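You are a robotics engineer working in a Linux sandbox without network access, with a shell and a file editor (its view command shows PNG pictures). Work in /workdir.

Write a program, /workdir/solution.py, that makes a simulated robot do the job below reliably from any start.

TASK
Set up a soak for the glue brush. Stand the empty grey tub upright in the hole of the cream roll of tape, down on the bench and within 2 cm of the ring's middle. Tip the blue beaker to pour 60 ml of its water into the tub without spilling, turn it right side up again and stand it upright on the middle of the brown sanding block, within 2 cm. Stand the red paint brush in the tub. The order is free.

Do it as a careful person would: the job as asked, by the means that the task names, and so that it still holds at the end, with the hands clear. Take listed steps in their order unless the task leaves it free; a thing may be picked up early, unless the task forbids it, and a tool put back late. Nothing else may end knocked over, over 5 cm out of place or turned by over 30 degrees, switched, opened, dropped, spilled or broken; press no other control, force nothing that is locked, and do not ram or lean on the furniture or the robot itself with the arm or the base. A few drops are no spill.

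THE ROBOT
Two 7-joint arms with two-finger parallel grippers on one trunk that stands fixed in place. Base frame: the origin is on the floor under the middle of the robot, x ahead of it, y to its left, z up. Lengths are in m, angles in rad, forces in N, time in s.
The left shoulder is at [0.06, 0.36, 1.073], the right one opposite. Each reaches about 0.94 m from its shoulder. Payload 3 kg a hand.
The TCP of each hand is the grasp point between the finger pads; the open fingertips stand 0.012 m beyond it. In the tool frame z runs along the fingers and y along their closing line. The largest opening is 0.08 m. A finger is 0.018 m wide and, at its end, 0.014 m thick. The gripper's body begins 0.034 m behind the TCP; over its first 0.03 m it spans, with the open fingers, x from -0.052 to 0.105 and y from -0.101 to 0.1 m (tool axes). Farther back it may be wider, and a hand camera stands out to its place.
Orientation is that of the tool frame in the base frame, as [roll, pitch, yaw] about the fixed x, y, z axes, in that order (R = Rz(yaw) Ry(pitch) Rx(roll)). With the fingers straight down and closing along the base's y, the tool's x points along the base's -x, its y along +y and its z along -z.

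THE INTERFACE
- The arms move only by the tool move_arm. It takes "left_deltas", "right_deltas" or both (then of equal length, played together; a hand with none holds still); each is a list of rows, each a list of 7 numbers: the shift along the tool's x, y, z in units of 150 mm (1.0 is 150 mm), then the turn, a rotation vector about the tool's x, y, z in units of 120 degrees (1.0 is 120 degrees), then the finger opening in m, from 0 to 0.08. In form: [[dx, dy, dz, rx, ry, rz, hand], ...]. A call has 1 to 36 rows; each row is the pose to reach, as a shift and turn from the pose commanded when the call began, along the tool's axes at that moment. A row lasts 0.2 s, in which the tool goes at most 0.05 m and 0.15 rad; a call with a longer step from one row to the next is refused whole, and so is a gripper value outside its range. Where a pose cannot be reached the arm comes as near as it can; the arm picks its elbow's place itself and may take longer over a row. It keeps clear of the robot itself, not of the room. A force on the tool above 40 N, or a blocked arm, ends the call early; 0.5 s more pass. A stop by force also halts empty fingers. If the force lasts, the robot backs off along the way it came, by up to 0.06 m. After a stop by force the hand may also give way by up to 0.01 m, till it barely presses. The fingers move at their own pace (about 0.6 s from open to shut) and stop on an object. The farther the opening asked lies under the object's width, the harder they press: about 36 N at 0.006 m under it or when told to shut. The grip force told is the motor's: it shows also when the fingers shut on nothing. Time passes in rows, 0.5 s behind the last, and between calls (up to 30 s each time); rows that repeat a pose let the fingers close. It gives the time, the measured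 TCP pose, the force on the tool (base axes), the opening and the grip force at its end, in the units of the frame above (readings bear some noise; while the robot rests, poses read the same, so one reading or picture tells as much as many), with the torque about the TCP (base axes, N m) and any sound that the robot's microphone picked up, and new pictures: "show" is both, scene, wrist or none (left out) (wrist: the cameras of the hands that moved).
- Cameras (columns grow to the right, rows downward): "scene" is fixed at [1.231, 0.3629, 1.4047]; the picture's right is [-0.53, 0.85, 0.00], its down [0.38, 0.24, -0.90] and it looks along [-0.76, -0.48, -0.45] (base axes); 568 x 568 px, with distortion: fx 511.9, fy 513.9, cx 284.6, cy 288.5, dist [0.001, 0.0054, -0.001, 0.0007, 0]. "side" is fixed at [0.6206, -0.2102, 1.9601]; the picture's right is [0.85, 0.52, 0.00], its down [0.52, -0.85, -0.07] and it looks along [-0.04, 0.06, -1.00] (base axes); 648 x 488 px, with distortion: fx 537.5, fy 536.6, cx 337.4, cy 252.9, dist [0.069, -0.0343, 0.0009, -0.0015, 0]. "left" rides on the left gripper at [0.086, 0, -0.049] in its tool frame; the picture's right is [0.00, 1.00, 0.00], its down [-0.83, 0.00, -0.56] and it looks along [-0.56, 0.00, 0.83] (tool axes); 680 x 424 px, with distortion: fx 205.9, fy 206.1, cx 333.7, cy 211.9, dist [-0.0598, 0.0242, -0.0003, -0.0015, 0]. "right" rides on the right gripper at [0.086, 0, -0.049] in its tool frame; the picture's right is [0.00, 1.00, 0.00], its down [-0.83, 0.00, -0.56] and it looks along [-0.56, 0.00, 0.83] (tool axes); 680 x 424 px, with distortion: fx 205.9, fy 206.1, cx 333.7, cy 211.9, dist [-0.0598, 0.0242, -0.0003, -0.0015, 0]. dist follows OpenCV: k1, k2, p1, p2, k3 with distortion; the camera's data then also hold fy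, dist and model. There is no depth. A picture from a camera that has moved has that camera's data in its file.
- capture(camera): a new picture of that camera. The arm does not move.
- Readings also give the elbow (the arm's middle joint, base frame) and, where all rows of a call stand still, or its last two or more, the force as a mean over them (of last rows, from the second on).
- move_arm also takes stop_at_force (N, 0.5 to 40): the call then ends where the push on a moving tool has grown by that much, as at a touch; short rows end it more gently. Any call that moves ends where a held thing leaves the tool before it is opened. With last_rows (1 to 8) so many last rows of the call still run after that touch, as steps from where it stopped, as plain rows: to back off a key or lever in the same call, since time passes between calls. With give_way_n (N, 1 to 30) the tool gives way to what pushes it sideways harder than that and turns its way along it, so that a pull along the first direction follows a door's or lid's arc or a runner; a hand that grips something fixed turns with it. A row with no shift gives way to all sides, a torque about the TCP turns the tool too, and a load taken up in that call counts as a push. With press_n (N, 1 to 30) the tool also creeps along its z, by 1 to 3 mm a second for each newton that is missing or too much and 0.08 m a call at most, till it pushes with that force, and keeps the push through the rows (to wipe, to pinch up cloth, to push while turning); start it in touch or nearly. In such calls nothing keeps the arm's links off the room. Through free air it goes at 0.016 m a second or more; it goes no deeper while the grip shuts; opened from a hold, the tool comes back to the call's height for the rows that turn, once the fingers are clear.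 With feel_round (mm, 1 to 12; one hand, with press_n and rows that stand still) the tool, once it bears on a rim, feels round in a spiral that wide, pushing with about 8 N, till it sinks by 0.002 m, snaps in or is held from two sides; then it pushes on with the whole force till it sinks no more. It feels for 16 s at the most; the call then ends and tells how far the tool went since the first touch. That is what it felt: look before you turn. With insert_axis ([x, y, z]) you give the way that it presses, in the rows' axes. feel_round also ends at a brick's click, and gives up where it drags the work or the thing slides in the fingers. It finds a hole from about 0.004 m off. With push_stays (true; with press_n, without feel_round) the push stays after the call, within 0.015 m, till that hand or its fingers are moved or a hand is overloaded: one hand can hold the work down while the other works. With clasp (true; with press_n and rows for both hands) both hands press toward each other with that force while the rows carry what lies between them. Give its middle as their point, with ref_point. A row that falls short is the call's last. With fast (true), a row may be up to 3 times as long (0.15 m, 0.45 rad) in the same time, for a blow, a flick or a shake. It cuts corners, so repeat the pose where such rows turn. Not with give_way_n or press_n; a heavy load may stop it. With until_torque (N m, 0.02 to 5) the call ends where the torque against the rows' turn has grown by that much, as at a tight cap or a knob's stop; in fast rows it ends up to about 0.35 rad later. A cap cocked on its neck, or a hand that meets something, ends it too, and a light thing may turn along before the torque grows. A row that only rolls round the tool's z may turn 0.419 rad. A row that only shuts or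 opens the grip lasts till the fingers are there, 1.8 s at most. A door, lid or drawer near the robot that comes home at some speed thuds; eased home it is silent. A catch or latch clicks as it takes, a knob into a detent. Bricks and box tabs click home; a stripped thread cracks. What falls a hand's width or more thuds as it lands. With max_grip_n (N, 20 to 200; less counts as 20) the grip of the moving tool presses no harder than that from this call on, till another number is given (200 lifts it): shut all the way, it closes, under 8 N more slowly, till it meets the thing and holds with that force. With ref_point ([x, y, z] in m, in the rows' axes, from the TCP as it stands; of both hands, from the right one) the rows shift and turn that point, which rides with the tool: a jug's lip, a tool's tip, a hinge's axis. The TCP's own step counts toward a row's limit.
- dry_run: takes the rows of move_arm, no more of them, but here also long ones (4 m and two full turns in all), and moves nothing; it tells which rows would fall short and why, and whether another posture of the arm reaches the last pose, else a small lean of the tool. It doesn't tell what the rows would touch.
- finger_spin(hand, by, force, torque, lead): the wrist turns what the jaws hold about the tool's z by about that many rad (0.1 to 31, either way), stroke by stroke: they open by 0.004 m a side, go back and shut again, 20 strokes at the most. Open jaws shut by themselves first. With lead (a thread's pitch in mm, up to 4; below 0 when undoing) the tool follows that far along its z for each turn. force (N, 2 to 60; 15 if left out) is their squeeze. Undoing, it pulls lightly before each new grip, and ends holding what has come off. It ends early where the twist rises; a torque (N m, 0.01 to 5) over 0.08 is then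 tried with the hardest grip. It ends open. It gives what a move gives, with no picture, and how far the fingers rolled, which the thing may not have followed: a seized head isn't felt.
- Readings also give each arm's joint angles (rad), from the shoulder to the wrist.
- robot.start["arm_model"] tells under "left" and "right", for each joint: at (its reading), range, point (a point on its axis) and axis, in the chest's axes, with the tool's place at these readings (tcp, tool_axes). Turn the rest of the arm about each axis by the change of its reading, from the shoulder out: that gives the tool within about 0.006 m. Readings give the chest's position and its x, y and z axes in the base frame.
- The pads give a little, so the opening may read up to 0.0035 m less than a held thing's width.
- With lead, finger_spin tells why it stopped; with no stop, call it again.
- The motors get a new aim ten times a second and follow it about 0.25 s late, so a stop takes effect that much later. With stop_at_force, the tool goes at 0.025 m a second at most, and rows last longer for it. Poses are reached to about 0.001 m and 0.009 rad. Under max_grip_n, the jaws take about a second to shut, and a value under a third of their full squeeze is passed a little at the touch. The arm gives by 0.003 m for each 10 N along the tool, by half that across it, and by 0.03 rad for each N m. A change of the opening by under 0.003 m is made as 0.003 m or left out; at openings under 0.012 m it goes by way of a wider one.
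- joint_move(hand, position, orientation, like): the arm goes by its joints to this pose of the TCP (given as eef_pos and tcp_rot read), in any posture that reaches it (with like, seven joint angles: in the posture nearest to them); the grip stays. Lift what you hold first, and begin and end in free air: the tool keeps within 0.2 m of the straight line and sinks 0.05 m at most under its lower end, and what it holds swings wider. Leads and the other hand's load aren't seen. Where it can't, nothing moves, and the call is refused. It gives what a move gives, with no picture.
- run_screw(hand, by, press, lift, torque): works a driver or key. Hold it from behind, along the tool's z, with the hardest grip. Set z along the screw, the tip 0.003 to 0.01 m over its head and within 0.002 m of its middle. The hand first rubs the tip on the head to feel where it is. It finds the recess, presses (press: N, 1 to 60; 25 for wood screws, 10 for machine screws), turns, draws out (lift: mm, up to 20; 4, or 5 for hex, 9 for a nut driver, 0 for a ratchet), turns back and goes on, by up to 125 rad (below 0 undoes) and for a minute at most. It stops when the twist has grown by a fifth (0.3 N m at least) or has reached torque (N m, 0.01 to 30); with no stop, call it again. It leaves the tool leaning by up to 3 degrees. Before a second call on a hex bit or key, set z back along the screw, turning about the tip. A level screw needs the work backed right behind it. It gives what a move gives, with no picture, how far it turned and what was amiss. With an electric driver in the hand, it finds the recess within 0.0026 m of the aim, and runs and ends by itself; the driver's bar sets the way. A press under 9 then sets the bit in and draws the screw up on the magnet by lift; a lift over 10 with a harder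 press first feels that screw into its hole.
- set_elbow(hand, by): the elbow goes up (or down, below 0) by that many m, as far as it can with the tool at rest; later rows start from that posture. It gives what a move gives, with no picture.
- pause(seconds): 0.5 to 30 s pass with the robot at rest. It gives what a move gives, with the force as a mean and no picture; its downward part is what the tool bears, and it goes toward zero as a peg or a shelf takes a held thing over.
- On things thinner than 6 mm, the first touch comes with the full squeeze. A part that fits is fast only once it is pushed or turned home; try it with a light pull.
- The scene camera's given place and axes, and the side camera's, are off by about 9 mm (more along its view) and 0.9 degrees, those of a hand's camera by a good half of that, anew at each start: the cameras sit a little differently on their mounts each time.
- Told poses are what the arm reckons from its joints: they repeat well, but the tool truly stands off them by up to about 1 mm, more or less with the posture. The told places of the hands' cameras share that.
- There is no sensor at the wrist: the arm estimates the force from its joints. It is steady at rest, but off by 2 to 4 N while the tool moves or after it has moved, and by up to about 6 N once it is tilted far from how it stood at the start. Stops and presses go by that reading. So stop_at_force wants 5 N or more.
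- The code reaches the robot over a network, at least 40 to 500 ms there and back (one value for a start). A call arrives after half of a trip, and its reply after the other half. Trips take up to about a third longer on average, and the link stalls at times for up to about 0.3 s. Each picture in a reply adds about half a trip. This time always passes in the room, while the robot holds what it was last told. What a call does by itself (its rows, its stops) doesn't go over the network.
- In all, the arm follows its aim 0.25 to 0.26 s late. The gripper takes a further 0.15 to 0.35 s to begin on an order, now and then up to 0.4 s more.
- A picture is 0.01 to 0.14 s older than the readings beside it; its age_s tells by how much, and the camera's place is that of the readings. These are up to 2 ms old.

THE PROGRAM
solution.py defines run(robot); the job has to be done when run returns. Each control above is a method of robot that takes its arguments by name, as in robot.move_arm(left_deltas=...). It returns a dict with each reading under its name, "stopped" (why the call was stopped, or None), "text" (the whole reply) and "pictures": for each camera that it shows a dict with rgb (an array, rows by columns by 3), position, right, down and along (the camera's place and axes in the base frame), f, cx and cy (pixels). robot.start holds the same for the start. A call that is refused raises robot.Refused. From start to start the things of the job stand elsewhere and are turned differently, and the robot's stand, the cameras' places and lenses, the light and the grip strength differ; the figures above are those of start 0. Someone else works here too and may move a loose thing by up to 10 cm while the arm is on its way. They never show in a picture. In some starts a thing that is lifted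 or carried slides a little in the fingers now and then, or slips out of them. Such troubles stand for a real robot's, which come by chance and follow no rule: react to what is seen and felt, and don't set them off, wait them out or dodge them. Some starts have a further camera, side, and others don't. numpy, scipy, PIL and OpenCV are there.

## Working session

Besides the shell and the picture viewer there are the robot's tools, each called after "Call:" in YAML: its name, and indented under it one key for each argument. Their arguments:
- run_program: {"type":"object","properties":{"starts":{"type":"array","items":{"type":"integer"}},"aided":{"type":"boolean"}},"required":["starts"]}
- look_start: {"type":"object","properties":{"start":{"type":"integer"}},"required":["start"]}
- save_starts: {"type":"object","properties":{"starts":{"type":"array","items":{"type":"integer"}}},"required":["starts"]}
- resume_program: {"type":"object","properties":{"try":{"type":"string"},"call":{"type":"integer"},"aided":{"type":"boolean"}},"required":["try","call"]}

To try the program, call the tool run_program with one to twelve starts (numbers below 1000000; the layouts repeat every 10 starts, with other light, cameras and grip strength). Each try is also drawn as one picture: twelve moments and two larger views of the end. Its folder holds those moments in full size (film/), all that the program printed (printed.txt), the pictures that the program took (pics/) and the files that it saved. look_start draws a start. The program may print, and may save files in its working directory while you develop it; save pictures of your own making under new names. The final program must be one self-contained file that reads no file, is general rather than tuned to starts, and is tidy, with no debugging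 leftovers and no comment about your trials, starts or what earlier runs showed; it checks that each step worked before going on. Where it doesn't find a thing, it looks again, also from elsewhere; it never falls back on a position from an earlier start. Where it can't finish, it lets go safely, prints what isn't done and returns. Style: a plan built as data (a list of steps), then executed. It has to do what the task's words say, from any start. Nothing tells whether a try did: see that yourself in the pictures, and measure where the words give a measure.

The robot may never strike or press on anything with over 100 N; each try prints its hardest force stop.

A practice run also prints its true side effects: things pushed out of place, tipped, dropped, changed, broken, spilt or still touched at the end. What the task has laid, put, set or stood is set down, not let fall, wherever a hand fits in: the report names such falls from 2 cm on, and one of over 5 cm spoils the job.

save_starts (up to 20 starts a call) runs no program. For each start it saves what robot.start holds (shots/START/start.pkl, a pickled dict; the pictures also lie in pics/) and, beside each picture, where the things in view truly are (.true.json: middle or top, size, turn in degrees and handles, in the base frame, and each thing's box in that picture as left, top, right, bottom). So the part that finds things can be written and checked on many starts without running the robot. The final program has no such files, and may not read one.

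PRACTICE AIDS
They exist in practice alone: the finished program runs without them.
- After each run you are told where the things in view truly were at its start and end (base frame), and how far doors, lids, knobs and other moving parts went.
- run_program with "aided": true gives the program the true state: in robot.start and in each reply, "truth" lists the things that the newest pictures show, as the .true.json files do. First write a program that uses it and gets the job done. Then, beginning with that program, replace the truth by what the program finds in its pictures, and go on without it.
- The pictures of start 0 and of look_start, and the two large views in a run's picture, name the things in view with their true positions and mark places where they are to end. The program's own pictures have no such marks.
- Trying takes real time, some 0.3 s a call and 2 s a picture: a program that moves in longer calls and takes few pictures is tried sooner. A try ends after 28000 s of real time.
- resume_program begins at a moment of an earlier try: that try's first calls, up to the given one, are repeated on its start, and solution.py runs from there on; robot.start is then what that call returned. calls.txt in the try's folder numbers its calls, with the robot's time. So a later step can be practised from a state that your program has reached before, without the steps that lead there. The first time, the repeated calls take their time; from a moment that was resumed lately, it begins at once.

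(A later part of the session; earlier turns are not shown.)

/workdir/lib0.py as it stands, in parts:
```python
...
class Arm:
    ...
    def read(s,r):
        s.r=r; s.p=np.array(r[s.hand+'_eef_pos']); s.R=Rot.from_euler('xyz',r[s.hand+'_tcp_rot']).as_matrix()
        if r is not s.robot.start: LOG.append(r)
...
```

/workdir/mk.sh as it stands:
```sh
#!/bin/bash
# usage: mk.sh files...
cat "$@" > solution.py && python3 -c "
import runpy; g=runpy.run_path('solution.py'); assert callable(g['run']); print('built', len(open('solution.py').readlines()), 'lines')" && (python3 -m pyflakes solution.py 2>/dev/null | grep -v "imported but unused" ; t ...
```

```bash
cd /workdir && cat final.sh && wc -l src/[a-g]_*.py && cat src/g_job.py
```

```text
./mk.sh src/[a-g]_*.py
   98 src/a_head.py
  191 src/b_arm.py
  152 src/c_routes.py
  177 src/d_camera.py
  222 src/e_find.py
  116 src/f_water.py
  469 src/g_job.py
 1425 total
# ---------------------------------------------------------------- the job

# For the left hand, mirrored for the right: x, y, height over the bench, heading and lean in degrees.
VIEWPOINTS = [(0.62, 0.28, 0.28, 0, 0), (0.64, 0.42, 0.20, -50, 0), (0.70, 0.28, 0.19, 0, 30),
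              (0.62, 0.10, 0.20, 50, 0), (0.66, 0.05, 0.25, 0, 10)]
PARKING = (0.50, 0.45, 0.30, 0, 0)
WORK_AREA = (0.42, -0.75), (1.0, 0.65)
POSTS = {"tub": (TUB_R, TUB_H), "ring": (RING_R, RING_H), "beaker": (BEAKER_R, BEAKER_H), "block": (0.06, 0.03)}
PERCHES = {"tub": [0, RING_H], "beaker": [0, BLOCK_SIZE[2]]}
BRUSH_JAWS = 0.045
GENTLY = dict(speed=0.08, spin=0.35)


class Hand(Arm):
    """An arm with its camera."""

    mount, wood = Pose(np.zeros(3), np.eye(3)), np.zeros(3)

    def snap(self):
        return self.call("capture", camera=self.side)["pictures"][self.side], self.pose, self.opening

    def look(self):
        return View(*self.snap(), self.mount, self.wood)

    def viewpoint(self, x, y, height, heading, lean):
        side = np.sign(self.shoulder[1])
        axes = tool_axes(np.pi + side * rad(heading), rad(lean))
        return Pose(np.array([x, side * y, BENCH_GUESS + height]), axes)

    def sweep(self, shift):
        """Look over this side of the bench and calibrate the camera; gives the views and the bench's height."""
        shots = []
        for number, viewpoint in enumerate(VIEWPOINTS):
            (self.move if number else self.travel)(self.viewpoint(*viewpoint).shifted(shift))
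            shots.append(self.snap())
        views = [View(*shot, Hand.mount, Hand.wood) for shot in shots]
        self.mount, bench = calibrate(views)
        self.wood = wood_tone(views, bench)
        return [View(*shot, self.mount, self.wood) for shot in shots], bench

    def withdraw(self, height):
        """Draw the fingers back and rise to a height, where they are lower."""
        if self.pose.p[2] < height - 0.03:
            back = backed_off(self.aim)
            self.glide(back, speed=0.05)
            self.glide(back.shifted(UP * max(0, height - back.p[2])))


class Job:
    """What is known of the bench, and the robot's skills. Only one hand works at a time."""

    def __init__(self, robot):
        self.hands = [Hand(robot, "left"), Hand(robot, "right")]
        self.hand = self.hands[1]
        self.bench, self.sweeps = BENCH_GUESS, 0
        self.at = {}
        self.load = self.held = self.origin = self.trail = None
        self.water = self.keep = self.pouring = None

    # ---- getting about

    def park(self):
        self.hand.withdraw(self.bench + 0.24)
        self.hand.travel(self.hand.viewpoint(*PARKING))

    def use(self, hand):
        """Get a hand ready for a swing through free air, with the other out of its way."""
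        if hand is not self.hand:
            self.park()
        self.hand = hand
        hand.withdraw(self.bench + 0.2)

    def rate(self, hand, routes, ignored, **options):
        posts = [(*self.at[name].p[:2], radius, self.at[name].p[2] + height)
                 for name, (radius, height) in POSTS.items() if name != ignored]
        return rate_routes(hand.chain, routes, posts, self.bench, **options)

    def start_route(self, name, routes, sequel=None, **options):
        """Swing the better placed hand to the start of the best way to take a thing, minding what follows."""
        ranked = []
        for hand in self.hands:
            choices = self.rate(hand, routes(hand), name, **options)
            for choice in list({choice.tag: choice for choice in reversed(choices)}.values()):
                ranked.append((choice.cost, hand, choice))
        ranked = sorted(ranked, key=lambda entry: entry[0])[:6]
        if sequel:
            onward = [self.rate(hand, sequel(choice), name, posture=choice.posture) for _, hand, choice in ranked]
            ranked = [(cost + ways[0].cost, hand, choice)
                      for (cost, hand, choice), ways in zip(ranked, onward) if ways]
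        if not ranked:
            raise Setback(f"there is no way to reach the {name}")
        _, hand, choice = min(ranked, key=lambda entry: entry[0])
        self.use(hand)
        hand.swing(choice.poses[0], choice.posture)
        return choice.tag

    def best_way(self, routes):
        """The best of some ways to go on with the held thing."""
        ways = self.rate(self.hand, routes, self.load, posture=self.hand.posture)
        if not ways:
            raise Setback(f"there is no way to go on with the {self.load}")
        return ways[0]

    # ---- seeing

    def sweep(self):
        """Search the whole bench, each time from slightly different places; gives likely poses of each thing."""
        views, heights = [], []
        shift = 0.02 * min(self.sweeps, 1) * level(2.4 * self.sweeps)
        self.sweeps += 1
        for hand in self.hands:
            self.use(hand)
            seen, height = hand.sweep(shift)
            views, heights = views + seen, heights + [height]
        self.bench = np.mean(heights)
        return {name: search(views, shape, self.bench, *WORK_AREA) for name, shape in SHAPES.items()}

    def survey(self):
        self.at = {name: found[0][1] for name, found in self.sweep().items() if found[0][0] > 0.15}

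    def all_found(self):
        return len(self.at) == len(SHAPES)

    def spot(self, view, name, guess=None, roam=True):
        """Find a thing in a picture, where it was or (with `roam`) near there; tells whether it is seen."""
        shape, guess, perches = SHAPES[name], guess or self.at[name], PERCHES.get(name, [0])
        view = view.without(part.points[::3] for other in {"tub", "beaker", self.load} - {name, None}
                            for part in placed(SHAPES[other], self.at[other]))
        fits = [settle(view, shape, guess)]
        if roam and (fits[0][1].support < 0.75 or fits[0][1].seen < 0.3):
            for perch in perches:
                score, pose = search([view], shape, self.bench + perch, guess.p - 0.14, guess.p + 0.14, 1)[0]
                pose, result = settle(view, shape, pose)
                if score > shape.least_score * result.seen ** 3:
                    fits.append((pose, result))
        pose, result = max(fits, key=lambda entry: entry[1].support * min(1, entry[1].seen / 0.4))
        if result.support < 0.5 or result.seen < 0.3:
            return False
        perch = min(perches, key=lambda perch: abs(self.bench + perch - pose.p[2]))
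        self.at[name] = Pose(at_height(pose.p, self.bench + perch), turn(UP * bearing(pose.R[:, 0])))
        return True

    def look_down_on(self, spot, height=0.2, turned=0.0):
        hand = min(self.hands, key=lambda hand: apart(hand.shoulder, spot))
        heading, reach = hand.outward(spot), np.clip(apart(hand.shoulder, spot), 0.45, 0.72)
        self.use(hand)
        hand.travel(Pose(at_height(hand.shoulder + reach * level(heading), self.bench + height),
                         tool_axes(heading + np.pi + turned)))
        return hand.look()

    def find(self, name):
        """Look for a thing from above; failing that, from another side and then all over the bench."""
        if any(self.spot(self.look_down_on(self.at[name].p, *view), name) for view in [(0.2, 0), (0.27, 0.7)]):
            return
        if not any(self.spot(self.look_down_on(guess.p), name, guess) for _, guess in self.sweep()[name]):
            raise Setback(f"the {name} is nowhere to be seen")

    def follow(self, view, name):
        """See that a thing is still where the hand is going, and correct its place."""
        if not self.spot(view, name, roam=False):
            raise Setback(f"the {name} is no longer where it was")

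    # ---- holding

    def take(self, name, grip, stations):
        """Close in on a thing, looking at it from each station, and grip it."""
        hand = self.hand
        self.follow(hand.look(), name)
        for station in stations:
            hand.move(station(grip(self.at[name])))
            self.follow(hand.look(), name)
        hand.jaws = BRUSH_JAWS if name == "brush" else OPEN
        goal = grip(self.at[name])
        hand.move(stations[-1](goal), hold=0.2)
        if not hand.glide(goal, stop_at_force=8) and hand.pose.gap(goal)[0] > 0.003:
            raise Setback(f"the fingers met something on their way to the {name}")
        hand.grip(0.0)
        held = hand.pose.inverse() @ self.at[name]
        self.load, self.held = name, Pose(held.p * [1, 0, 1], held.R)
        self.origin, self.trail = self.at[name], []
        self.watch()

    def holds(self):
        hold = HOLDS.get(self.load)
        return hold and hold.narrowest < self.hand.opening < hold.widest and self.hand.squeeze > 5

    def watch(self):
        """See how the held thing lies in the fingers by now; gives the view."""
        view, hold = self.hand.look(), HOLDS[self.load]
        held, result = track(view, SHAPES[self.load], self.held, hold)
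        if not self.holds() or result.support < hold.support - 0.13:
            raise Setback(f"the {self.load} does not lie in the fingers as it should")
        self.held = held
        self.at[self.load] = self.hand.pose @ held
        return view

    def carry(self, *poses, **options):
        self.hand.move(*poses, **options)
        self.trail += poses

    def lift(self, height, **options):
        """Raise the held thing to a height; a grip in which it has sunk is not good for carrying."""
        self.carry(self.hand.aim.shifted(UP * (height - self.origin.p[2])), **options)
        self.watch()
        if self.at[self.load].p[2] < height - 0.01:
            raise Setback(f"the {self.load} has slid down in the fingers")

    def tool_for(self, goal):
        return goal @ self.held.inverse()

    def lower(self, goal, force):
        """Lower the held thing till it is borne; gives its height over the goal."""
        down = self.tool_for(goal)
        if self.hand.pose.p[2] > down.p[2] + 0.05:
            self.hand.glide(down.shifted(UP * 0.04), **GENTLY)
        if self.hand.glide(down.shifted(UP * 0.008), stop_at_force=force):
            self.hand.glide(down.shifted(-UP * 0.003), speed=0.012, stop_at_force=force)
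        self.at[self.load] = self.hand.pose @ self.held
        return self.at[self.load].p[2] - goal.p[2]

    def release(self, opening=OPEN):
        self.load = None
        self.hand.grip(opening)
        self.hand.withdraw(self.bench + 0.2)

    def let_go(self):
        """Put back what is still held, and draw the open hand clear."""
        if self.holds():
            if self.trail:
                self.hand.glide(*reversed(self.trail), **GENTLY)
            self.lower(self.origin, 8)
        elif self.load:
            self.at[self.load] = Pose(at_height(self.hand.pose.p, self.bench), self.origin.R)
        self.release()

    # ---- the tub

    def take_tub(self):
        self.find("ring")
        self.find("tub")
        way = self.start_route("tub", lambda hand: tub_routes(hand, self.at["tub"].p, self.at["ring"].p))
        self.take("tub", lambda tub: tub_grip(tub.p, *way),
                  [lambda grip: grip.shifted(UP * 0.075), lambda grip: grip.shifted(UP * 0.042)])

    def seat_tub(self):
        start, ring = self.origin.p, self.at["ring"].p
        path = np.linspace(start, ring, 20)
        height = 0.035 + max(self.at[name].p[2] + top for name, (radius, top) in POSTS.items() if name != "tub"
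                            and min(apart(self.at[name].p, point) for point in path) < radius + TUB_R + 0.02)

        def over(spot, z):
            return Pose(at_height(spot, z), self.origin.R)

        self.lift(height, speed=0.05)
        self.carry(self.tool_for(over(ring, height)), speed=0.1)
        for nudge in (0, 0, 0.0025, -0.0025):
            self.follow(self.watch(), "ring")
            self.hand.move(self.tool_for(over(self.at["ring"].p, self.bench + RING_H + 0.007)), stop_at_force=10)
            self.follow(self.watch(), "ring")
            seat = over(self.at["ring"].p + nudge * unit(self.hand.pose.R[:, 0] * [1, 1, 0]), self.bench)
            left = self.lower(seat, 6)
            if left < 0.004:
                self.at["tub"] = seat
                return self.release()
            # A canted tub jams, and may have dragged the ring along with its foot.
            self.hand.move(self.hand.pose.shifted(UP * (RING_H + 0.016 - left)), speed=0.04)
            view = self.watch()
            self.spot(view, "ring", over(self.at["tub"].p, self.bench), roam=False)
        raise Setback("the tub does not go into the ring")

    def tub_is_seated(self):
        self.find("tub")
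        self.find("ring")
        tub, ring = self.at["tub"].p, self.at["ring"].p
        return apart(tub, ring) < 0.008 and tub[2] < self.bench + 0.01

    # ---- the beaker

    def take_beaker(self):
        if self.load == "beaker":
            return
        for name in ("block" if self.dose_is_poured() else "tub", "beaker"):
            self.find(name)

        def pours(choice):
            held = choice.poses[2].inverse() @ self.at["beaker"]
            return pour_routes(choice.poses[0], held, self.at["tub"].p)

        way = self.start_route("beaker", lambda hand: beaker_routes(hand, self.at["beaker"].p), pours)
        self.take("beaker", lambda beaker: beaker_grip(beaker.p, *way),
                  [lambda grip: beside(grip).shifted(UP * 0.03), beside])
        self.lift(self.bench + TUB_H + 0.025, speed=0.04)

    def gauge(self, least=5.0, most=150.0):
        """The ml of water in the held beaker, or None if unclear; the surface also shows a turn in the fingers."""
        view = self.watch()
        held, volume, evidence = read_water(view, self.held, least, most)
        if held.gap(self.held)[1] > rad(4):
            held = track(view, SHAPES["beaker"], held, HOLDS["beaker"])[0]
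            held, volume, evidence = read_water(view, held, least, most)
        if evidence.min() < 0.25:
            return None
        if held.gap(self.held)[1] > rad(4):
            self.held, self.at["beaker"] = held, self.hand.pose @ held
        return volume

    def gauge_upright(self):
        """Let the water come to rest and read it, with the beaker held level."""
        for wait in (1, 6, 6, 6):
            self.hand.rest(wait)
            volume, beaker = self.gauge(), self.at["beaker"]
            if tilt_of(beaker) > rad(3):
                self.hand.move(self.tool_for(Pose(beaker.p, levelled(beaker.R))), **GENTLY)
            elif volume:
                return volume
        raise Setback("the water's level is not to be seen")

    def tip(self, tilt, spin=0.3, hold=0.0):
        """Bring the beaker to a tilt, its lip staying over the tub."""
        heading, skew = self.pouring
        lipped = with_lip(self.held, skew)
        now = tilt_of(self.hand.aim @ lipped)
        tilts = np.linspace(now, tilt, 2 + int(abs(tilt - now) / rad(5)))[1:]
        self.hand.move(*[tipped_beaker(self.at["tub"].p, heading, t) @ lipped.inverse() for t in tilts],
                       speed=0.08, spin=spin, hold=hold)

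    def bring_beaker(self):
        """Carry the beaker to the tub and work out how much water has to stay in it."""
        first = self.gauge_upright()
        way = self.best_way(pour_routes(self.hand.aim, self.held, self.at["tub"].p))
        self.pouring = way.tag
        self.carry(*way.poses[:6], **GENTLY)
        self.water = (first + self.gauge_upright()) / 2
        if self.keep is None:
            self.keep = self.water - DOSE

    def pour(self):
        """Tip the beaker in shrinking steps, reading after each what is left in it."""
        mouth, lag = self.held.place(UP * BEAKER_H), 0.0
        try:
            self.tip(min(rad(50), tilt_retaining(self.water) - rad(8)), hold=0.4)
            self.follow(self.watch(), "tub")
            if np.linalg.norm(self.held.place(UP * BEAKER_H) - mouth) > 0.003:
                self.tip(0, hold=2)
                self.gauge_upright()
                self.tip(min(rad(50), tilt_retaining(self.water) - rad(8)))
            for _ in range(8):
                if self.dose_is_poured():
                    break
                excess = self.water - self.keep
                target = self.keep + (min(14, excess / 2) if excess > 18 else 0)
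                self.tip(tilt_retaining(target) + lag, spin=0.1, hold=2)
                tool = self.hand.pose
                volume = self.gauge(most=self.water + 3) if target < LEGIBLE_TIPPED else None
                if volume is None:
                    self.tip(0, hold=6)
                self.water = volume or self.gauge_upright()
                lag = np.clip(tilt_of(tool @ self.held) - tilt_retaining(self.water), -rad(4), rad(4))
        finally:
            if self.holds():
                self.tip(0)

    def dose_is_poured(self):
        return self.keep is not None and self.water < self.keep + 3

    def stand_beaker(self):
        for _ in range(3):
            before = self.at["block"].p
            way = self.best_way(set_down_routes(self.hand.aim, self.held, before + UP * BLOCK_SIZE[2]))
            self.carry(*way.poses[:6], **GENTLY)
            if not self.spot(self.watch(), "block"):
                raise Setback("the block is no longer where it was")
            if apart(before, self.at["block"].p) < 0.015:
                break
        goal = Pose(self.at["block"].p + UP * BLOCK_SIZE[2], turn(UP * way.tag))
        self.carry(way.poses[6].shifted(self.at["block"].p - before), **GENTLY)
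        self.hand.move(goal.shifted(UP * 0.025) @ with_lip(self.held, 0).inverse(), hold=0.6, **GENTLY)
        self.gauge(self.water - 8, self.water + 8)
        goal = Pose(goal.p, goal.R @ with_lip(self.held, 0).R.T @ self.held.R)
        if self.lower(goal, 6) > 0.008:
            raise Setback("the beaker met something above the block")
        self.at["beaker"] = goal
        self.release()

    def beaker_is_on_block(self):
        self.find("beaker")
        self.find("block")
        beaker, block = self.at["beaker"].p, self.at["block"].p
        return apart(beaker, block) < 0.015 and beaker[2] > self.bench + 0.02

    # ---- the brush

    def take_brush(self):
        self.find("tub")
        self.find("brush")

        def dips(choice):
            return dip_routes(choice.poses[0], choice.poses[2].inverse() @ self.at["brush"], self.at["tub"].p)

        way = self.start_route("brush", lambda hand: brush_routes(self.at["brush"]), dips, fingers=False)
        self.take("brush", lambda brush: brush_grip(brush, *way),
                  [lambda grip: grip.shifted(UP * 0.09), lambda grip: grip.shifted(UP * 0.03)])

    def stand_brush(self):
        self.carry(self.hand.aim.shifted(UP * 0.2), speed=0.1)
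        self.watch()
        way = self.best_way(dip_routes(self.hand.aim, self.held, self.at["tub"].p))
        self.carry(*way.poses[:10])
        self.watch()
        over, floor, rim = dip_poses(self.at["tub"].p, way.tag, self.held)
        self.carry(over)
        if self.hand.glide(floor.shifted(UP * 0.01), stop_at_force=8):
            self.hand.glide(floor, rim, speed=0.02, stop_at_force=6)
        if self.hand.pose.p[2] > floor.p[2] + 0.02:
            raise Setback("the brush met something above the tub's floor")
        self.release(BRUSH_JAWS)
        self.hand.withdraw(self.bench + 0.28)
        self.hand.jaws = OPEN

    def brush_is_standing(self):
        for turned in (0, 0.8):
            view = self.look_down_on(self.at["tub"].p, 0.28, turned)
            self.spot(view, "tub")
            if leaning_brush(view, self.at["tub"].p) > 0.5:
                return True
        return False


# ---------------------------------------------------------------- the plan

Step = namedtuple("Step", "name actions check")
ATTEMPTS = 6
PLAN = [
    Step("find the things on the bench", [Job.survey], Job.all_found),
    Step("stand the tub in the ring", [Job.take_tub, Job.seat_tub], Job.tub_is_seated),
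    Step("pour 60 ml into the tub", [Job.take_beaker, Job.bring_beaker, Job.pour], Job.dose_is_poured),
    Step("stand the beaker on the block", [Job.take_beaker, Job.stand_beaker], Job.beaker_is_on_block),
    Step("stand the brush in the tub", [Job.take_brush, Job.stand_brush], Job.brush_is_standing),
]


def carry_out(job, step):
    """Do a step till its check holds; tells whether it did."""
    for attempt in range(ATTEMPTS):
        try:
            if attempt and step.check(job):
                return True
            for action in step.actions:
                action(job)
            if step.check(job):
                return True
            raise Setback("the check failed")
        except Setback as setback:
            print(f"Setback in '{step.name}': {setback}")
            job.let_go()
    return False


def run(robot):
    job, undone = Job(robot), list(PLAN)
    try:
        while undone and carry_out(job, undone[0]):
            undone.pop(0)
        job.park()
    except Setback as setback:
        print(f"The hands could not be drawn clear: {setback}")
    if job.keep is not None:
        print(f"Poured {DOSE + job.keep - job.water:.0f} ml.")
    print("Not done: " + "; ".join(step.name for step in undone) if undone else "All done.")
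```

```bash
cd /workdir && sed -i 's/^ATTEMPTS = 6/ATTEMPTS = 8/' src/g_job.py && ./final.sh && python3 -c "import ast;ast.parse(open('solution.py').read())" && wc solution.py && grep -nE "open\(|pickle|truth|dbg|TODO|start [0-9]" solution.py; sed -n 1,460p solution.py
```

```text
built 1425 lines
 1425  7826 66063 solution.py
"""Set up a soak for the glue brush.

The tub goes into the tape ring, 60 ml of water are poured into it, the beaker is stood on the
sanding block and the brush in the tub. Everything is found with the two hand cameras.
Lengths are in m, angles in rad and volumes in ml.
"""
from collections import namedtuple
from copy import copy
from itertools import combinations, product

import cv2
import numpy as np
from scipy import ndimage
from scipy.optimize import brentq, least_squares
from scipy.spatial.transform import Rotation

rad = np.radians
UP = np.array([0.0, 0.0, 1.0])

DOSE = 60.0
BENCH_GUESS = 0.85
TUB_R, TUB_H, TUB_FLOOR = 0.038, 0.085, 0.004
RING_R, RING_CORE_R, RING_H = 0.056, 0.041, 0.025
BEAKER_R, BEAKER_FOOT_R, BEAKER_H = 0.034, 0.027, 0.080
BLOCK_SIZE = np.array([0.110, 0.062, 0.030])
BRUSH_HALF_THICK = 0.006
OPEN = 0.08


class Setback(Exception):
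    """A step did not work out; it may be tried again."""


# ---------------------------------------------------------------- geometry

def unit(v):
    return v / np.linalg.norm(v, axis=-1, keepdims=True)


def level(heading):
    return np.array([np.cos(heading), np.sin(heading), 0.0])


def bearing(v):
    return np.arctan2(v[1], v[0])


def turn(rotvec):
    return Rotation.from_rotvec(rotvec).as_matrix()


def rotvec_of(matrix):
    return Rotation.from_matrix(matrix).as_rotvec()


def apart(a, b):
    """Distance of two points as seen from above."""
    return np.hypot(a[0] - b[0], a[1] - b[1])


def at_height(point, z):
    return np.array([point[0], point[1], z])


class Pose(namedtuple("Pose", "p R")):
    """A rigid placement: origin p and axes R (as columns)."""

    def __matmul__(self, other):
        return Pose(self.p + self.R @ other.p, self.R @ other.R)

    def inverse(self):
        return Pose(-self.R.T @ self.p, self.R.T)

    def place(self, points):
        return np.asarray(points) @ self.R.T + self.p

    def shifted(self, by):
        return Pose(self.p + by, self.R)

    def toward(self, other, share):
        spin = turn(share * rotvec_of(self.R.T @ other.R))
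        return Pose(self.p + share * (other.p - self.p), self.R @ spin)

    def gap(self, other):
        return np.linalg.norm(other.p - self.p), np.linalg.norm(rotvec_of(self.R.T @ other.R))


def tool_axes(heading, lean=0.0):
    """Fingers down with the camera toward `heading`; `lean` swings the fingertips that way."""
    z = level(heading) * np.sin(lean) - UP * np.cos(lean)
    x = level(heading) * np.cos(lean) + UP * np.sin(lean)
    return np.column_stack([x, np.cross(z, x), z])


def box_points(xs, ys, zs):
    return np.array(list(product(xs, ys, zs)), float)


# ---------------------------------------------------------------- the arms

HAND_HULL = np.vstack([
    box_points([-0.022, 0.022], np.linspace(-0.101, 0.101, 9), [-0.034]),
    box_points([-0.032, 0.032], np.linspace(-0.101, 0.101, 9), [-0.06, -0.10]),
    box_points([-0.052], [-0.025, 0, 0.025], [-0.034, -0.08]),
    box_points([0.068, 0.105], [-0.02, 0, 0.02], [-0.034, -0.07]),
    box_points([-0.045, 0.045], [-0.045, 0.045], [-0.14, -0.2]),
])
FINGER_HULL = np.vstack([box_points([-0.009, 0.009], [-0.054, -0.04, 0.04, 0.054], [0.012]),
                         box_points([-0.011, 0.011], [-0.066, 0.066], [-0.025])])
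WRIST_RADIUS = 0.075


class Chain:
    """Forward and inverse kinematics of one arm, for many postures at once."""

    def __init__(self, start, side):
        model, chest = start["arm_model"][side], np.array(start["chest position"])
        self.home = np.array(model["at"])
        self.low, self.high = np.array(model["range"]).T
        self.points = np.array(model["point"]) + chest
        self.axes = unit(np.array(model["axis"]))
        self.tool = Pose(np.array(model["tcp"]) + chest, np.array(model["tool_axes"]).T)

    def forward(self, q):
        """Tool origins, tool axes, joint points and Jacobians (turns weighted by 0.3 m)."""
        R, t = np.tile(np.eye(3), (len(q), 1, 1)), np.zeros((len(q), 3))
        points, axes = [], []
        for point, axis, angle in zip(self.points, self.axes, (q - self.home).T):
            points.append(R @ point + t)
            axes.append(R @ axis)
            R = R @ turn(angle[:, None] * axis)
            t = points[-1] - R @ point
        points, axes, p = np.stack(points, 1), np.stack(axes, 1), R @ self.tool.p + t
        jacobian = np.concatenate([np.cross(axes, p[:, None] - points), 0.3 * axes], 2)
        return p, R @ self.tool.R, points, jacobian.transpose(0, 2, 1)

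    def margins(self, q):
        return np.minimum(q - self.low, self.high - q)

    def solve(self, q, p, R, rounds):
        """Move the postures q toward the poses (p, R); also gives what is left of the way."""
        for _ in range(rounds):
            here, axes, _, jacobian = self.forward(q)
            miss = np.hstack([p - here, 0.3 * rotvec_of(R @ axes.transpose(0, 2, 1))])
            free = jacobian * np.clip(self.margins(q) / 0.5, 0.05, 1)[:, None]
            system = free @ jacobian.transpose(0, 2, 1) + 2e-4 * np.eye(6)
            step = (free.transpose(0, 2, 1) @ np.linalg.solve(system, miss[..., None]))[..., 0]
            step /= np.maximum(1, np.abs(step).max(1, keepdims=True) / 0.3)
            q = np.clip(q + step, self.low, self.high)
        return q, np.linalg.norm(miss, axis=1)


Route = namedtuple("Route", "tag poses extra", defaults=[0.0])
Choice = namedtuple("Choice", "tag poses posture cost")


def clearance(points, posts, floor):
    """Least distance from each set of points to the floor and to upright posts (x, y, radius, top)."""
    least = points[..., 2].min(-1) - floor
    for x, y, radius, top in posts:
        out = np.hypot(points[..., 0] - x, points[..., 1] - y) - radius
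        over = points[..., 2] - top
        away = np.where((out > 0) & (over > 0), np.hypot(out, over), np.maximum(out, over))
        least = np.minimum(least, away.min(-1))
    return least


def rate_routes(chain, routes, posts, floor, posture=None, fingers=True):
    """Rank equally long tool routes by reach, joint room and clearance; impossible ones are left out.

    With a posture they are followed from there, otherwise from any elbow-up posture.
    """
    if posture is None:
        seeds = [[0, 0.5, 0, 1.6, q5, 1.0, q7] for q5 in (-1.2, 1.2) for q7 in (-2.6, -0.9, 1.0)]
    else:
        seeds = [posture]
    p = np.repeat([[pose.p for pose in route.poses] for route in routes], len(seeds), 0)
    R = np.repeat([[pose.R for pose in route.poses] for route in routes], len(seeds), 0)
    q, _ = chain.solve(np.tile(seeds, (len(routes), 1)).astype(float), p[:, 0], R[:, 0], 25)
    first, hull = q, np.vstack([HAND_HULL, FINGER_HULL]) if fingers else HAND_HULL
    worst, travel = np.zeros(len(q)), np.zeros(len(q))
    for k in range(p.shape[1]):
        before = q
        q, miss = chain.solve(q, p[:, k], R[:, k], 8)
        _, _, joints, jacobian = chain.forward(q)
        hand = p[:, k, None] + hull @ R[:, k].transpose(0, 2, 1)
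        room = np.minimum(clearance(hand, posts, floor),
                          clearance(joints[:, 3:], posts, floor) - WRIST_RADIUS)
        overhang = np.maximum(hand[..., 0].max(1), joints[:, 5:, 0].max(1) + 0.05) - p[:, k, 0]
        agility = np.linalg.svd(jacobian, compute_uv=False)[:, -1]
        cost = (3 * np.maximum(0, 1 - chain.margins(q).min(1) / 0.45) ** 2
                + 4 * np.maximum(0, 1 - agility / 0.09) ** 2
                + 4 * np.maximum(0, 1 - room / 0.02) ** 2
                + 8 * np.maximum(0, overhang - 0.09) + 0.3 * np.abs(q[:, 2]))
        worst = np.maximum(worst, np.where((miss > 0.0015) | (room < 0.002), np.inf, cost))
        travel += np.abs(q - before).max(1)
    total = worst + 0.15 * travel + np.repeat([route.extra for route in routes], len(seeds))
    return [Choice(routes[i // len(seeds)].tag, routes[i // len(seeds)].poses, first[i], total[i])
            for i in np.argsort(total) if np.isfinite(total[i])]


class Arm:
    """One arm with its gripper; keeps track of the measured and of the commanded pose."""

    def __init__(self, robot, side):
        self.robot, self.side = robot, side
        self.chain = Chain(robot.start, side)
        self.shoulder = self.chain.points[0]
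        self.jaws = OPEN
        self.aim = None
        self.note(robot.start)

    def call(self, control, **arguments):
        try:
            return getattr(self.robot, control)(**arguments)
        except self.robot.Refused as refusal:
            raise Setback(f"{control} was refused: {refusal}") from refusal

    def note(self, reply):
        """Take in the readings of a reply."""
        self.stopped = reply["stopped"]
        axes = Rotation.from_euler("xyz", reply[self.side + "_tcp_rot"]).as_matrix()
        self.pose = Pose(np.array(reply[self.side + "_eef_pos"]), axes)
        self.posture = np.array(reply[self.side + "_joint angles"])
        self.opening, self.squeeze = reply[self.side + "_opening"], reply[self.side + "_gripper_force"]
        if self.aim is None or self.stopped:
            self.aim = self.pose
        elif np.linalg.norm(reply[self.side + "_ft_force"]) < 8:
            astray = np.dot(self.aim.gap(self.pose), [1, 0.15]) > 0.006
            self.aim = self.aim.toward(self.pose, 1 if astray else 0.2)

    def send(self, poses, **options):
        """Play the poses as rows; tells whether the call ran to its end."""
        back = self.aim.inverse()
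        steps = [back @ pose for pose in poses]
        rows = [[*(s.p / 0.15), *(rotvec_of(s.R) / rad(120)), self.jaws] for s in steps]
        reply = self.call("move_arm", **{self.side + "_deltas": np.array(rows).tolist()}, **options)
        self.aim = poses[-1]
        self.note(reply)
        return not self.stopped

    def glide(self, *poses, speed=0.15, spin=0.55, hold=0.0, **options):
        """Go through the poses with a soft start and end; tells whether nothing stopped the arm."""
        keys = [self.aim, *poses]
        gaps = np.array([a.gap(b) for a, b in zip(keys, keys[1:])])
        times = np.r_[0, np.cumsum(np.max(gaps / [speed, spin], axis=1) + 1e-6)]
        ramp = min(0.6, times[-1])
        count = int(np.ceil((times[-1] + ramp) / 0.2))
        clock = (np.arange(count) + 0.5) * (times[-1] + ramp) / count
        pace = np.minimum(1, np.minimum(clock, clock[::-1]) / ramp)
        marks = np.interp(np.cumsum(pace) / pace.sum() * times[-1], times, np.arange(len(keys)))
        index = np.minimum(marks.astype(int), len(keys) - 2)
        rows = [keys[i].toward(keys[i + 1], mark - i) for i, mark in zip(index, marks)]
        rows += [poses[-1]] * int(round(hold / 0.2))
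        return all(self.send(rows[i:i + 36], **options) for i in range(0, len(rows), 36))

    def move(self, *poses, **options):
        """Like glide, but the last pose has to be reached."""
        if not self.glide(*poses, **options):
            raise Setback(f"the {self.side} arm was stopped: {self.stopped}")
        shift, twist = self.pose.gap(poses[-1])
        if shift > 0.008 or twist > 0.05:
            raise Setback(f"the {self.side} arm fell short by {shift * 1000:.0f} mm")

    def swing(self, pose, posture):
        """Go through free air, by the joints, to the pose in the given posture."""
        reply = self.call("joint_move", hand=self.side, position=pose.p.tolist(), like=posture.tolist(),
                          orientation=Rotation.from_matrix(pose.R).as_euler("xyz").tolist())
        self.aim = pose
        self.note(reply)
        if self.stopped:
            raise Setback(f"the {self.side} arm was stopped: {self.stopped}")

    def travel(self, pose):
        """Swing to a pose with the fingers down, in the arm's usual posture."""
        self.swing(pose, self.chain.solve(self.chain.home[None], pose.p[None], pose.R[None], 20)[0][0])

    def grip(self, opening):
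        self.jaws = opening
        self.send([self.aim] * 3)

    def rest(self, seconds):
        self.note(self.call("pause", seconds=seconds))

    def outward(self, point):
        """Heading from the shoulder to a point."""
        return bearing(point - self.shoulder)


# ---------------------------------------------------------------- routes

TUB_GRIP_DEPTH, BEAKER_GRIP_DEPTH, BRUSH_GRIP_AT = 0.019, 0.015, 0.140
BRUSH_SLANT, LAST_TILT = rad(16), rad(76)


def backed_off(pose):
    return pose.shifted(-0.04 * pose.R[:, 2])


def swivel(pose, pivot, target, angle, count):
    """Poses that carry `pivot` to `target` while they turn by `angle` about the vertical."""
    spins = [(k / count, turn(UP * angle * k / count)) for k in range(1, count + 1)]
    return [Pose(pivot + share * (target - pivot) + spin @ (pose.p - pivot), spin @ pose.R)
            for share, spin in spins]


def tub_grip(foot, heading, lean):
    return Pose(foot + UP * (TUB_H - TUB_GRIP_DEPTH + 0.012 * np.sin(abs(lean))), tool_axes(heading, lean))


def tub_routes(arm, tub, ring):
    """Ways to take the tub from above and to carry it into the ring."""
    routes = []
    for offset, lean in product(rad(np.arange(0, 360, 20)), rad([0, 12, 24])):
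        heading = arm.outward((tub + ring) / 2) + offset
        grip = tub_grip(tub, heading, lean)
        seat = grip.shifted(ring - tub)
        poses = [grip.shifted(UP * 0.14), grip.shifted(UP * 0.05), grip, grip.shifted(UP * 0.04),
                 seat.shifted(UP * 0.04), seat, seat.shifted(UP * 0.08)]
        routes.append(Route((heading, lean), poses, 1.5 * lean + 0.15 * np.cos(offset)))
    return routes


def beaker_grip(foot, heading, lean):
    return Pose(foot + UP * (BEAKER_H - BEAKER_GRIP_DEPTH) - 0.005 * level(heading), tool_axes(heading, lean))


def beside(grip):
    """Where the open hand waits before it slides round the beaker."""
    return grip.shifted(0.03 * UP - 0.025 * grip.R[:, 2])


def beaker_routes(arm, beaker):
    """Ways to take the beaker from its side, with the camera looking down into it."""
    inward = -np.sign(arm.shoulder[1])
    routes = []
    for offset, lean in product(rad(np.arange(30, 125, 10)), rad([60, 50])):
        heading = arm.outward(beaker) + inward * offset
        grip = beaker_grip(beaker, heading, lean)
        poses = [beside(grip).shifted(UP * 0.11), beside(grip), grip, grip.shifted(UP * 0.10)]
        routes.append(Route((heading, lean), poses, 3 * (rad(60) - lean)))
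    return routes


def tipped_beaker(tub, heading, tilt):
    """The beaker, its x toward the lip, tipped over the tub's middle and just clear of its rim."""
    wall = tilt + np.arctan2(BEAKER_R - BEAKER_FOOT_R, BEAKER_H)
    rise = 0.013 + 0.012 * np.cos(tilt) ** 2 + min(BEAKER_H * np.cos(wall), (TUB_R - 0.002) / np.tan(wall))
    axes = turn(UP * heading) @ turn([0, tilt, 0])
    lip = tub + UP * (TUB_H + rise) - 0.002 * level(heading)
    return Pose(lip - axes @ [BEAKER_R, 0, BEAKER_H], axes)


def with_lip(held, skew):
    """The beaker's pose in the hand with its x turned `skew` away from the fingers' direction."""
    axis = held.R[:, 2]
    x = turn(axis * skew) @ unit(np.cross(axis, [0, 1, 0]))
    return Pose(held.p, np.column_stack([x, np.cross(axis, x), axis]))


def wrapped(angle):
    return (angle + np.pi) % (2 * np.pi) - np.pi


def carry(tool, held, goal, count=6):
    """Tool poses that take a held thing, upright as it is, to the pose `goal`."""
    now = tool @ held
    angle = wrapped(bearing(goal.R[:, 0]) - bearing(now.R[:, 0]))
    return swivel(tool, now.p, goal.p, angle, count)[:-1] + [goal @ held.inverse()]


def pour_routes(tool, held, tub):
    """Ways to bring the held beaker over the tub and to tip it."""
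    routes = []
    for spin, skew in product(rad(np.arange(-70, 71, 10)), rad([-40, -20, 0, 20, 40])):
        lipped = with_lip(held, skew)
        heading = bearing((tool @ lipped).R[:, 0]) + spin
        poses = carry(tool, lipped, tipped_beaker(tub, heading, 0))
        poses += [tipped_beaker(tub, heading, t) @ lipped.inverse() for t in np.linspace(0, LAST_TILT, 9)[1:]]
        routes.append(Route((heading, skew), poses, 0.6 * skew ** 2))
    return routes


def set_down_routes(tool, held, spot):
    """Ways to carry the beaker to where it does not hide a spot, to stand it there and to draw away."""
    routes, lipped = [], with_lip(held, 0)
    now = tool @ lipped
    for spin, aside in product(rad(np.arange(-90, 91, 15)), rad([-60, -30, 0, 30, 60])):
        heading = bearing(now.R[:, 0]) + spin
        over = Pose(at_height(spot, now.p[2]), turn(UP * heading))
        back = -0.115 * level(heading + aside)
        down = Pose(spot, over.R) @ lipped.inverse()
        poses = carry(tool, lipped, over.shifted(back))
        poses += [over @ lipped.inverse(), down, backed_off(down), backed_off(down).shifted(UP * 0.1)]
        routes.append(Route(heading, poses, 8 * max(0, back[0]) + 3 * max(0, back[1] * np.sign(spot[1]))))
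    return routes


def brush_grip(brush, flip, lean):
    """The tool round the handle; the brush's frame has x from the bristle tips to the handle, z up."""
    heading = bearing(brush.R[:, 0]) + flip
    tips = 0.012 * np.cos(lean) + 0.009 * abs(np.sin(lean))
    spot = brush.place([BRUSH_GRIP_AT - 0.006 * np.sin(lean) * np.cos(flip), 0, 0])
    return Pose(spot + UP * (tips + 0.0015), tool_axes(heading, lean))


def standing_brush(tub, heading, slant):
    """The brush on the tub's floor, its handle slanting toward `heading`."""
    axes = turn(UP * heading) @ turn([0, slant - np.pi / 2, 0])
    return Pose(tub + UP * (TUB_FLOOR + 0.002) - axes[:, 2] * BRUSH_HALF_THICK, axes)


def dip_poses(tub, heading, held):
    """Tool poses over the tub, on its floor and against its rim."""
    steep = standing_brush(tub, heading, BRUSH_SLANT / 2)
    brush = [steep.shifted(UP * (TUB_H + 0.02)), steep, standing_brush(tub, heading, BRUSH_SLANT)]
    return [pose @ held.inverse() for pose in brush]


def dip_routes(tool, held, tub):
    """Ways to turn the held brush bristles down and to stand it in the tub."""
    routes, now = [], tool @ held
    facing = bearing(np.cross(now.R[:, 1], UP))
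    for spin in rad(np.arange(-200, 201, 20)):
        over, floor, rim = dip_poses(tub, facing + spin, held)
        start = Pose(tool.p, turn(-UP * spin) @ over.R)
        poses = [Pose(tool.p + (over.p - tool.p) * k / 10,
                      turn(UP * spin * k / 10) @ tool.toward(start, k / 10).R) for k in range(1, 11)]
        routes.append(Route(facing + spin, poses + [floor, rim, backed_off(rim)]))
    return routes


def brush_routes(brush):
    """Ways to pinch the handle, with the camera at either end of the brush."""
    routes = []
    for flip, lean in [(0, 0), (0, rad(-8)), (0, rad(8)), (np.pi, rad(30)), (np.pi, rad(24))]:
        grip = brush_grip(brush, flip, lean)
        routes.append(Route((flip, lean), [grip.shifted(UP * 0.2), grip.shifted(UP * 0.06), grip]))
    return routes


# ---------------------------------------------------------------- the hand cameras

FINGER_PARTS = [box_points([-0.01, 0.01], [-0.001, 0.016], [0.0115, -0.008]),
                np.vstack([box_points([-0.01, 0.01], [0.003, 0.016], [-0.006]),
                           box_points([-0.011, 0.011], [0.014, 0.029], [-0.022, -0.04])])]
PALM = box_points([-0.02, 0.019], [-0.105, 0.105], [-0.0335, -0.04])
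PAD_CORNER = np.array([0.009, 0.0093, 0.0093])


class View:
    """One picture of a hand camera, with the camera's corrected pose.

    `clear` marks what the hand does not cover; in the twin view `in_hand` the fingers count as background.
    """

    def __init__(self, picture, tool, opening, mount, wood):
        self.rgb, self.tool, self.opening = picture["rgb"], tool, opening
        self.focal = np.array([picture["f"], picture.get("fy", picture["f"])])
        self.centre = np.array([picture["cx"], picture["cy"]])
```

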